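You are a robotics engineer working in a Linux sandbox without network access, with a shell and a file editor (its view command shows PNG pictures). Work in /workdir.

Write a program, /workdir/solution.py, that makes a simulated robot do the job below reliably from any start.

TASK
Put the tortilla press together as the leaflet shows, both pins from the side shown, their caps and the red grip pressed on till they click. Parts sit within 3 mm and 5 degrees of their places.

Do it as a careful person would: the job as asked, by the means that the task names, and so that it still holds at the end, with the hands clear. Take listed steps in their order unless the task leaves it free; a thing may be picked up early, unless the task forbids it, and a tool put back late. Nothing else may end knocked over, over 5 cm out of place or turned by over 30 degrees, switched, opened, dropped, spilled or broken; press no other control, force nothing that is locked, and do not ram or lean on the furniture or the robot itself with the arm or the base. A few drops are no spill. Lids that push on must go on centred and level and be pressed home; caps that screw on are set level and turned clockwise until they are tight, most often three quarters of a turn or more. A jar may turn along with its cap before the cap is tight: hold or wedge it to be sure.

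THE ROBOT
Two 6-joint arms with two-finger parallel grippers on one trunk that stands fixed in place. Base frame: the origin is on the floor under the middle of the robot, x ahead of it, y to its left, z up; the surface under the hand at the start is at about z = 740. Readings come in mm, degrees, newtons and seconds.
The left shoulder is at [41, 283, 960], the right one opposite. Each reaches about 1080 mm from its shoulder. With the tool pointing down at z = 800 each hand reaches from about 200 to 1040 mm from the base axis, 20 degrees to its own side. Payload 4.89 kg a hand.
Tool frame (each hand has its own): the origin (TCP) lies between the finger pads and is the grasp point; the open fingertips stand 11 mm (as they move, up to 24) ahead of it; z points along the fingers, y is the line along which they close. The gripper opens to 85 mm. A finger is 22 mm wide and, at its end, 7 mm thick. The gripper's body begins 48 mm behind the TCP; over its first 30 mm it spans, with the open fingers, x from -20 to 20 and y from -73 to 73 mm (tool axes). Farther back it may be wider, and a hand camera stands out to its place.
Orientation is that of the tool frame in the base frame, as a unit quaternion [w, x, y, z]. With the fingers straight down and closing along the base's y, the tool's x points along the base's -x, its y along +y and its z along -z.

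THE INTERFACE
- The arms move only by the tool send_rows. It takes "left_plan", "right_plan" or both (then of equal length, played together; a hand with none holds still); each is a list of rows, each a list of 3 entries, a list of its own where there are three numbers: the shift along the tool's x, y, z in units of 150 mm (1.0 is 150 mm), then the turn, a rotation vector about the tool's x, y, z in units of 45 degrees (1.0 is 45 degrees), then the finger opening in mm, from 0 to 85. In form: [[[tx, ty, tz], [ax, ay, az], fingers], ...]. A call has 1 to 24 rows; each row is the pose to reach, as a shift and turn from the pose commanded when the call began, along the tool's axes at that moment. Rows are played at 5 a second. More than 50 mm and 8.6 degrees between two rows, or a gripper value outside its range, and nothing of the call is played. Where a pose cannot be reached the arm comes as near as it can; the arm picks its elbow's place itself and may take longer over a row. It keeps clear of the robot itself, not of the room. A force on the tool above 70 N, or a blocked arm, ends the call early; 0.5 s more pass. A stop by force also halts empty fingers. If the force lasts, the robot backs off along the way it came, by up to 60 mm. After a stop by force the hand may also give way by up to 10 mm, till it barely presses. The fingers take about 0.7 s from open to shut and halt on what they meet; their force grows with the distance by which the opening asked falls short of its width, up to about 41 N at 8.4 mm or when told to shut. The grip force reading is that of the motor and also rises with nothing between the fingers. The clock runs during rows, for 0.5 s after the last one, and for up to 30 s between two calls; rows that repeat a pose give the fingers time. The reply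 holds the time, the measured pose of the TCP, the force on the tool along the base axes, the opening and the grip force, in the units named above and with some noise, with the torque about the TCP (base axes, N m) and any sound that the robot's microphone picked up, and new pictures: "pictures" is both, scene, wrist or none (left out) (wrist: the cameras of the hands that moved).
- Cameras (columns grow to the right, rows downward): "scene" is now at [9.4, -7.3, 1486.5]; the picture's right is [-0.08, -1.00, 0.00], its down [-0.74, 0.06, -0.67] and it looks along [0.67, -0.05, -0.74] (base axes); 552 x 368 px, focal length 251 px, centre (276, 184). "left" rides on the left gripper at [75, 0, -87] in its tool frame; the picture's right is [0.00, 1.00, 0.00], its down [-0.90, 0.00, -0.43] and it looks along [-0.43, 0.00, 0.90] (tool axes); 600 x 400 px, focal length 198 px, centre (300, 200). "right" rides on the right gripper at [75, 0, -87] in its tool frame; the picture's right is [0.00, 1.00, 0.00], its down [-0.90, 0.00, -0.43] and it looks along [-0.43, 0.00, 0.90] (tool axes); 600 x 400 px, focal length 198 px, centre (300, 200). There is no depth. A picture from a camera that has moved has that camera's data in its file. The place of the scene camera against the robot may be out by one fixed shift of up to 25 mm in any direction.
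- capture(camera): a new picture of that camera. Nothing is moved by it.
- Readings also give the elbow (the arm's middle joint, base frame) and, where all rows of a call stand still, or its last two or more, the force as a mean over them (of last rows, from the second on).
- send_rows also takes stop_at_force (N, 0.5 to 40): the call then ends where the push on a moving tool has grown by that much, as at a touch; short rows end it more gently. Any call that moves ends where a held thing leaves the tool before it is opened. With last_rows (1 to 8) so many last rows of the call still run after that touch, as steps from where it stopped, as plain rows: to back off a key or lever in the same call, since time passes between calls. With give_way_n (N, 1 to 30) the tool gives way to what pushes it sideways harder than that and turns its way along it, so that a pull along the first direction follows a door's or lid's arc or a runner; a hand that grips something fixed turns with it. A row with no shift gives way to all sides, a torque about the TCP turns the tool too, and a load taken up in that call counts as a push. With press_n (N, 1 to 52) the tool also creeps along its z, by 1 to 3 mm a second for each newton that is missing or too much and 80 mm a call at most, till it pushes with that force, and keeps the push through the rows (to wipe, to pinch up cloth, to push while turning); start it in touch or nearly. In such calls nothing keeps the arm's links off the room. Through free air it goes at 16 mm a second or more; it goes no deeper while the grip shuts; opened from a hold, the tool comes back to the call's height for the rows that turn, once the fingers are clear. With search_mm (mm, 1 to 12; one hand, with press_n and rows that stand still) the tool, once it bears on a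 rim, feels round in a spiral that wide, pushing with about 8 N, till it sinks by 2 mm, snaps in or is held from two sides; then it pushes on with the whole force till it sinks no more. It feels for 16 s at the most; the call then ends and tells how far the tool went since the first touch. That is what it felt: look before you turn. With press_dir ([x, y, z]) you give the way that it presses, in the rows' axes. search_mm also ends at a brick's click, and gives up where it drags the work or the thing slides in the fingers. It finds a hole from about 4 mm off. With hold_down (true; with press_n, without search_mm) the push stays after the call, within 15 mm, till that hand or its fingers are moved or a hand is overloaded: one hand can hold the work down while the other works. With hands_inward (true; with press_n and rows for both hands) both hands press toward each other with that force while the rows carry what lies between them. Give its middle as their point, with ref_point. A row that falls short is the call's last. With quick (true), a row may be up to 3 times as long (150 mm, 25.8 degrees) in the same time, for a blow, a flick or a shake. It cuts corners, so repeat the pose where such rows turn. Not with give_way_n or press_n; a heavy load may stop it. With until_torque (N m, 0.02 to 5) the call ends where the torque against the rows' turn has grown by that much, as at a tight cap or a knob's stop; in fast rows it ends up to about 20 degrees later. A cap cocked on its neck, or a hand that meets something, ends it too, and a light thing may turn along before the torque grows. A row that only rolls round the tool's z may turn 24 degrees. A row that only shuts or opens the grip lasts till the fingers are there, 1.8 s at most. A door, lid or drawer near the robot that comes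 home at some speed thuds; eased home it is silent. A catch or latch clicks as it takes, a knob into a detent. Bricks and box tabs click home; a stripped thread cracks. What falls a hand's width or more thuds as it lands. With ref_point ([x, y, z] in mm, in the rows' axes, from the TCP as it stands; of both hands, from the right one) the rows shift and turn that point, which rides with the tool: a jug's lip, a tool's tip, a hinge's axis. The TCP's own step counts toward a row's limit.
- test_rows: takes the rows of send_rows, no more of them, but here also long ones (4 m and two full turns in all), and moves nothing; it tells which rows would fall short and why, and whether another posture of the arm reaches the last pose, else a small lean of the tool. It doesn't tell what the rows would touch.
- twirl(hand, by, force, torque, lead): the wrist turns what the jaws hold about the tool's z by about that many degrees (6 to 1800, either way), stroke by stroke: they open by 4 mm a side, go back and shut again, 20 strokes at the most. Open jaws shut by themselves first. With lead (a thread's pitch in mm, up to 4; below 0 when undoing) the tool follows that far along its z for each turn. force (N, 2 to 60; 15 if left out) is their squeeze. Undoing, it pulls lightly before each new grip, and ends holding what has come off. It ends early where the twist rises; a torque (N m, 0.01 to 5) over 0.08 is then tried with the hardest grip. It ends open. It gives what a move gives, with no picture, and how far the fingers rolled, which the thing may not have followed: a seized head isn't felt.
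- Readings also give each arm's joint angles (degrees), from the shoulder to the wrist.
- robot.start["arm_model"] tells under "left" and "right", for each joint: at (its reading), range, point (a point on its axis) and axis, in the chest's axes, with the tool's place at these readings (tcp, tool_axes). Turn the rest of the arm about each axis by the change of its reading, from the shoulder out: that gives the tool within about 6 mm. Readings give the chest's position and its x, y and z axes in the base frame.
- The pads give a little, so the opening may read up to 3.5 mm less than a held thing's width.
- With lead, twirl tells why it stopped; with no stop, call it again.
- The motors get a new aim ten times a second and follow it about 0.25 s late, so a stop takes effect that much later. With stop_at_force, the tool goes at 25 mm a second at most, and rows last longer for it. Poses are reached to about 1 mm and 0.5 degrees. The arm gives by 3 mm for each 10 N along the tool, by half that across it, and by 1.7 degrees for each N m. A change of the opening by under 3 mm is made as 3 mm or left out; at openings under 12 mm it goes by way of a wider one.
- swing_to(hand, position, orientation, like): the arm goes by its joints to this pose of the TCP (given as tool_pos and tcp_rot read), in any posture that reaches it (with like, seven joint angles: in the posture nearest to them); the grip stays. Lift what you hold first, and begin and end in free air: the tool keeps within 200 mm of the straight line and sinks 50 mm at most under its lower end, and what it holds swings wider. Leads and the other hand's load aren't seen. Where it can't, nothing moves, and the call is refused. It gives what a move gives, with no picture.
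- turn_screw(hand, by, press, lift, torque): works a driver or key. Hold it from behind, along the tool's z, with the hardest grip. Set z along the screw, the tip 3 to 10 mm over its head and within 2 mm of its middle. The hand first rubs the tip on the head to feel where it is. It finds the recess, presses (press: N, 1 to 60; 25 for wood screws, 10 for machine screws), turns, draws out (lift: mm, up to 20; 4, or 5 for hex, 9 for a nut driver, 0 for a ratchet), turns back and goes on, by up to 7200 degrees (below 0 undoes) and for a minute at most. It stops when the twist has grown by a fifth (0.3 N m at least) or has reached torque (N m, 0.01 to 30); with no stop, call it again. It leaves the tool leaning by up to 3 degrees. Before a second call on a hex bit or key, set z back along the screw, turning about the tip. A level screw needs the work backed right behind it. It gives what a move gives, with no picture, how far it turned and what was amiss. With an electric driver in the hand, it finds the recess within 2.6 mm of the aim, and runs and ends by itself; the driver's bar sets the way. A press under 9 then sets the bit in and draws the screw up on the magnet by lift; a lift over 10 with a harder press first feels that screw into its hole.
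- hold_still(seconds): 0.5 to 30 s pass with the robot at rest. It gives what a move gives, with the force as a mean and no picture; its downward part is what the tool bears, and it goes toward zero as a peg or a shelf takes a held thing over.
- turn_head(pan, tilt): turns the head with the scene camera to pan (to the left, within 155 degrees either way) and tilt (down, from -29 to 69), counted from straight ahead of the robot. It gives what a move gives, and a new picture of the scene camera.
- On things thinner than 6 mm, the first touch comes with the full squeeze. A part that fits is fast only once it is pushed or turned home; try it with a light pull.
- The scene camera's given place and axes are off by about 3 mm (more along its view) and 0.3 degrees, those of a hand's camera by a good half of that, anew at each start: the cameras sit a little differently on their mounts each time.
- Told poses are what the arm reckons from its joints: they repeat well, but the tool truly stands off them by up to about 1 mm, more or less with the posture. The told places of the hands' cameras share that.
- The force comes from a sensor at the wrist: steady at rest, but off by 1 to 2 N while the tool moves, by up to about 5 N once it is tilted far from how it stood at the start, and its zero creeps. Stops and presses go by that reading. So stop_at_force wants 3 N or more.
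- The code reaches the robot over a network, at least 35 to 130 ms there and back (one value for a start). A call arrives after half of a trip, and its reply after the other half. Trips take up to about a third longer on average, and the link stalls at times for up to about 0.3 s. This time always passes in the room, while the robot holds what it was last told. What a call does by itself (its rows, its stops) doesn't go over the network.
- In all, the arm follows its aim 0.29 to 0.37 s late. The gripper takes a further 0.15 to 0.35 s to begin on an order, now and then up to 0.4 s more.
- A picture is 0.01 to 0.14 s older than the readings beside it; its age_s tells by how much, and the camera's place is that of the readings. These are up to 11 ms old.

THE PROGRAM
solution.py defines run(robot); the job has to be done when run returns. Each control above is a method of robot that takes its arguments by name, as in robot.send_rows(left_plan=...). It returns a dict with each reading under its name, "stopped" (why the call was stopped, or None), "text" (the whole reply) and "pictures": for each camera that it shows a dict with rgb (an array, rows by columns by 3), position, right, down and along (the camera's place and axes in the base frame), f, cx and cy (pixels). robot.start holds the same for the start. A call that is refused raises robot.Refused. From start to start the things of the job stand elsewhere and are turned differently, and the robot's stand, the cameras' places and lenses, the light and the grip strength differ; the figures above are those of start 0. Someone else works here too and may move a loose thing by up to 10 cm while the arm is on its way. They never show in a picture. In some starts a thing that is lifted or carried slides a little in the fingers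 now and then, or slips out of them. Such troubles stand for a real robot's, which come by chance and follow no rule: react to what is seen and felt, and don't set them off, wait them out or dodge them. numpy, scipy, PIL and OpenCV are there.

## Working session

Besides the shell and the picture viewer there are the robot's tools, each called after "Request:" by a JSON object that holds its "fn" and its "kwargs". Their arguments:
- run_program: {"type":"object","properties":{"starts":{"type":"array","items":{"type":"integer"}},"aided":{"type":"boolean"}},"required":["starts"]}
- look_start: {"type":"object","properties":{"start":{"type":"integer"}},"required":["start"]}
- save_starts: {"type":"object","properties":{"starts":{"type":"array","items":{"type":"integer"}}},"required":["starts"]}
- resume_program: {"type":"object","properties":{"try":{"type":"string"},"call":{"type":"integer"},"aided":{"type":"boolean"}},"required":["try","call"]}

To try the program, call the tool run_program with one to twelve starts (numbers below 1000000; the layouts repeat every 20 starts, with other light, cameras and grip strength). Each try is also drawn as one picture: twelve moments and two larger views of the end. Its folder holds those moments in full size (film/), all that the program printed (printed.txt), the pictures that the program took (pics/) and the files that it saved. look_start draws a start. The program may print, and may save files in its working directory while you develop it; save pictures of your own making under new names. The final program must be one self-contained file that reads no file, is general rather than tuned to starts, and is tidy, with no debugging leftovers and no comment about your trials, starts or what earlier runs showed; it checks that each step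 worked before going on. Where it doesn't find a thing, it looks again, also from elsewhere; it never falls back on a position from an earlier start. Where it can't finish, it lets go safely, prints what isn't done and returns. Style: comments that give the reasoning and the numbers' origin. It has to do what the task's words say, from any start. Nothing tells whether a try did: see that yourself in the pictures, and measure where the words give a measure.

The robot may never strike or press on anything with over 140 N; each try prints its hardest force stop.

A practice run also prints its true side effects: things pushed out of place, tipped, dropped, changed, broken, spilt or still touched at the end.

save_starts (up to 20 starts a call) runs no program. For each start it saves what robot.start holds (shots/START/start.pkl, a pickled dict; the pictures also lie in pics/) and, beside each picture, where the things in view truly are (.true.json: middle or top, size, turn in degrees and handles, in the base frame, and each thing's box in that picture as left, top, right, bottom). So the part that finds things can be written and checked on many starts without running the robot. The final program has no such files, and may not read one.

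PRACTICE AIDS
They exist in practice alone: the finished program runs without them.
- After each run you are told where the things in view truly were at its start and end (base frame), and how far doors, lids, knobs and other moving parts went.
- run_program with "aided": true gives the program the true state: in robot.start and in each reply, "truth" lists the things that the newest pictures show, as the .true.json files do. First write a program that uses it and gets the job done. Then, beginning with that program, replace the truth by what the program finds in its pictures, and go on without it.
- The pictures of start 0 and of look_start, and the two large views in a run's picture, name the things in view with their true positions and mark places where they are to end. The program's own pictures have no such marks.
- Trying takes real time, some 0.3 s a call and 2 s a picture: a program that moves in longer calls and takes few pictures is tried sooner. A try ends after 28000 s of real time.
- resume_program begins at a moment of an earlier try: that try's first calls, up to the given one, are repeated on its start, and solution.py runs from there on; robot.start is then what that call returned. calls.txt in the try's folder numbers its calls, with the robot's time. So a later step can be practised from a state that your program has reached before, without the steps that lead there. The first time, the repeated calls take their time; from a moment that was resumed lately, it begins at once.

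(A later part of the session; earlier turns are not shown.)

View /workdir/tmp/l134.png

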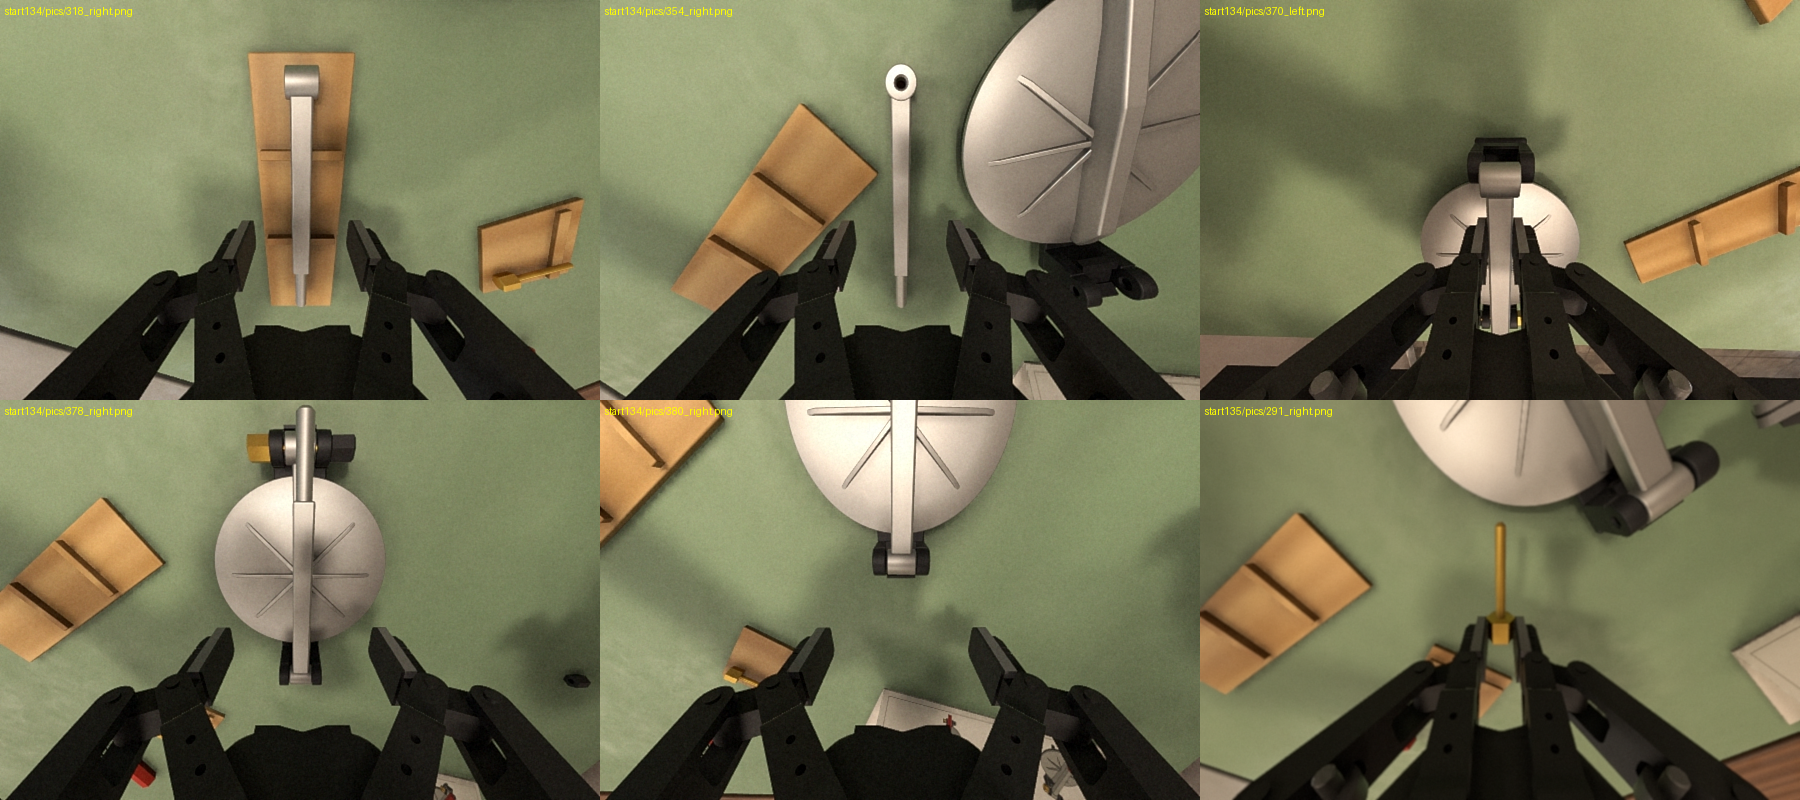

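```bash
cd /workdir && python - <<'E'
from PIL import Image, ImageDraw
import glob
fs=sorted(glob.glob('runs/054_*/film.png'))
W=Image.new('RGB',(1440,1080))
for i,f in enumerate(fs):
    m=Image.open(f).crop((20,600,620,1000)).crop((150,150,470,330)).resize((480,270)); ImageDraw.Draw(m).text((4,256),f.split('/')[1],fill=(255,255,255)); W.paste(m,(i%3*480,i//3*270))
W.save('tmp/ends_054.png')
E
cmp solution.py runs/054_start8069/solution.py && cmp solution.py runs/053_start116/solution.py && echo "tested file = final file"
grep -n -i -E "open\(|pickle|truth|imwrite|\.save\(|debug|TODO|trial|start [0-9]" solution.py; awk 'length>120' solution.py | wc -l; grep -n "print(" solution.py
cat runs/05[34]_*/printed.txt | sort | uniq -c
```

```text
tested file = final file
0
1163:            print(f"Looking again: {trouble}.")
1168:    print("Not done: " + ", ".join(undone) + "." if undone else "The press is put together.")
      7 Looking again: the fingers missed the base.
      1 Looking again: the lever slipped out of the fingers.
      1 Looking again: the pin slipped out of the fingers.
     24 The press is put together.
```

View /workdir/tmp/ends_054.png

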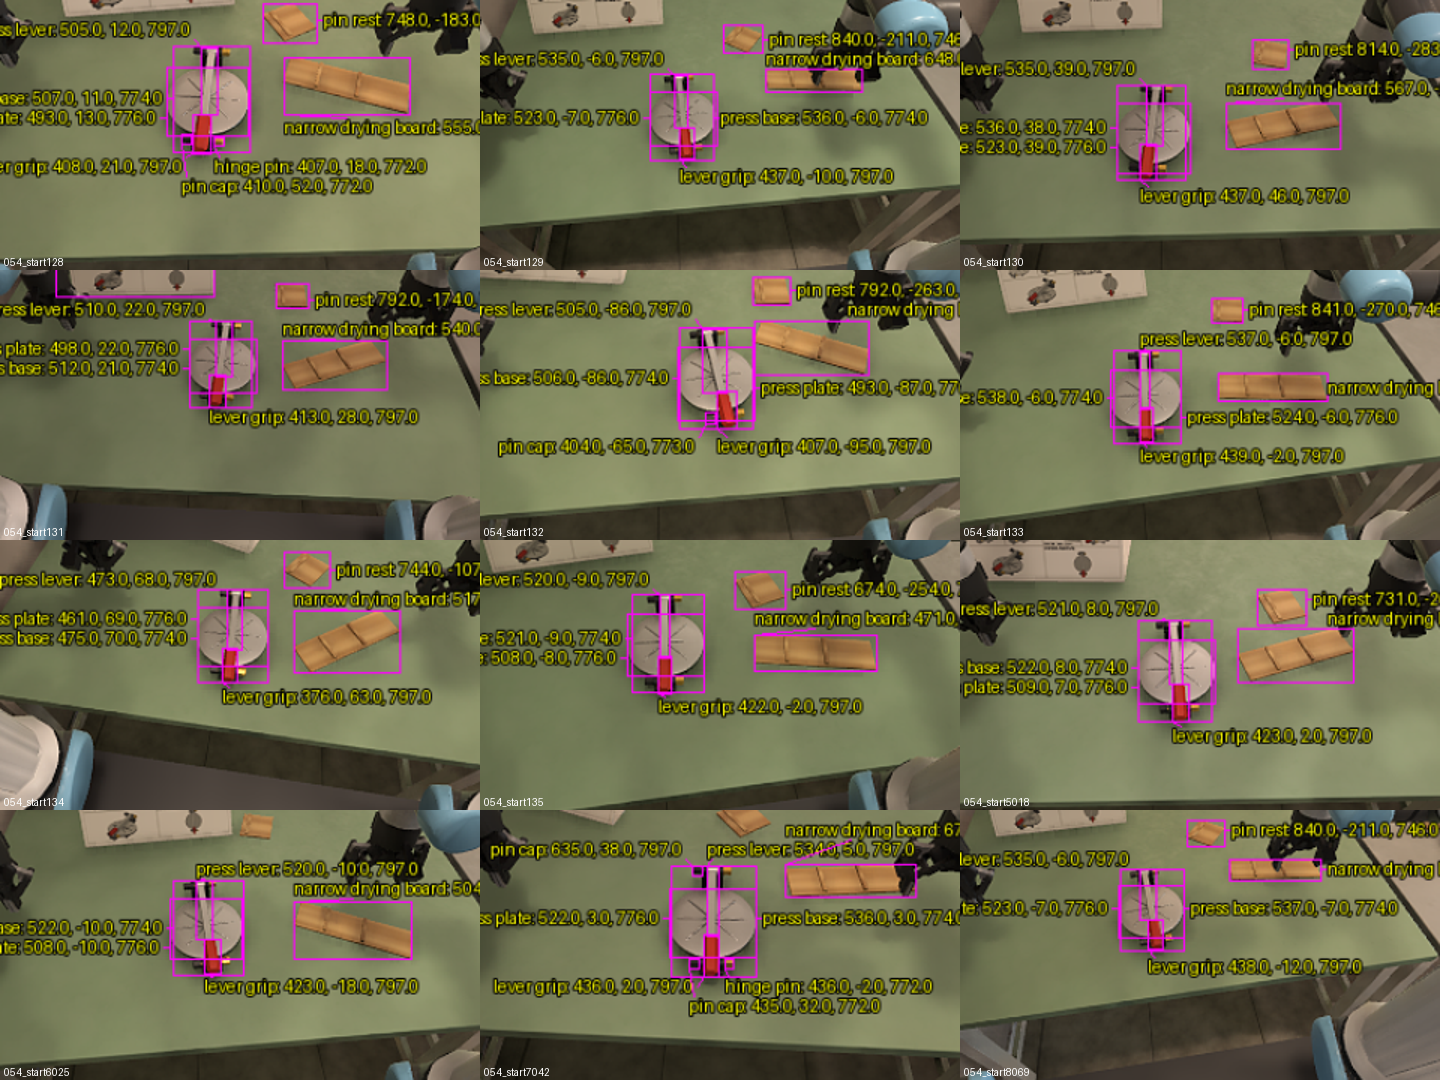

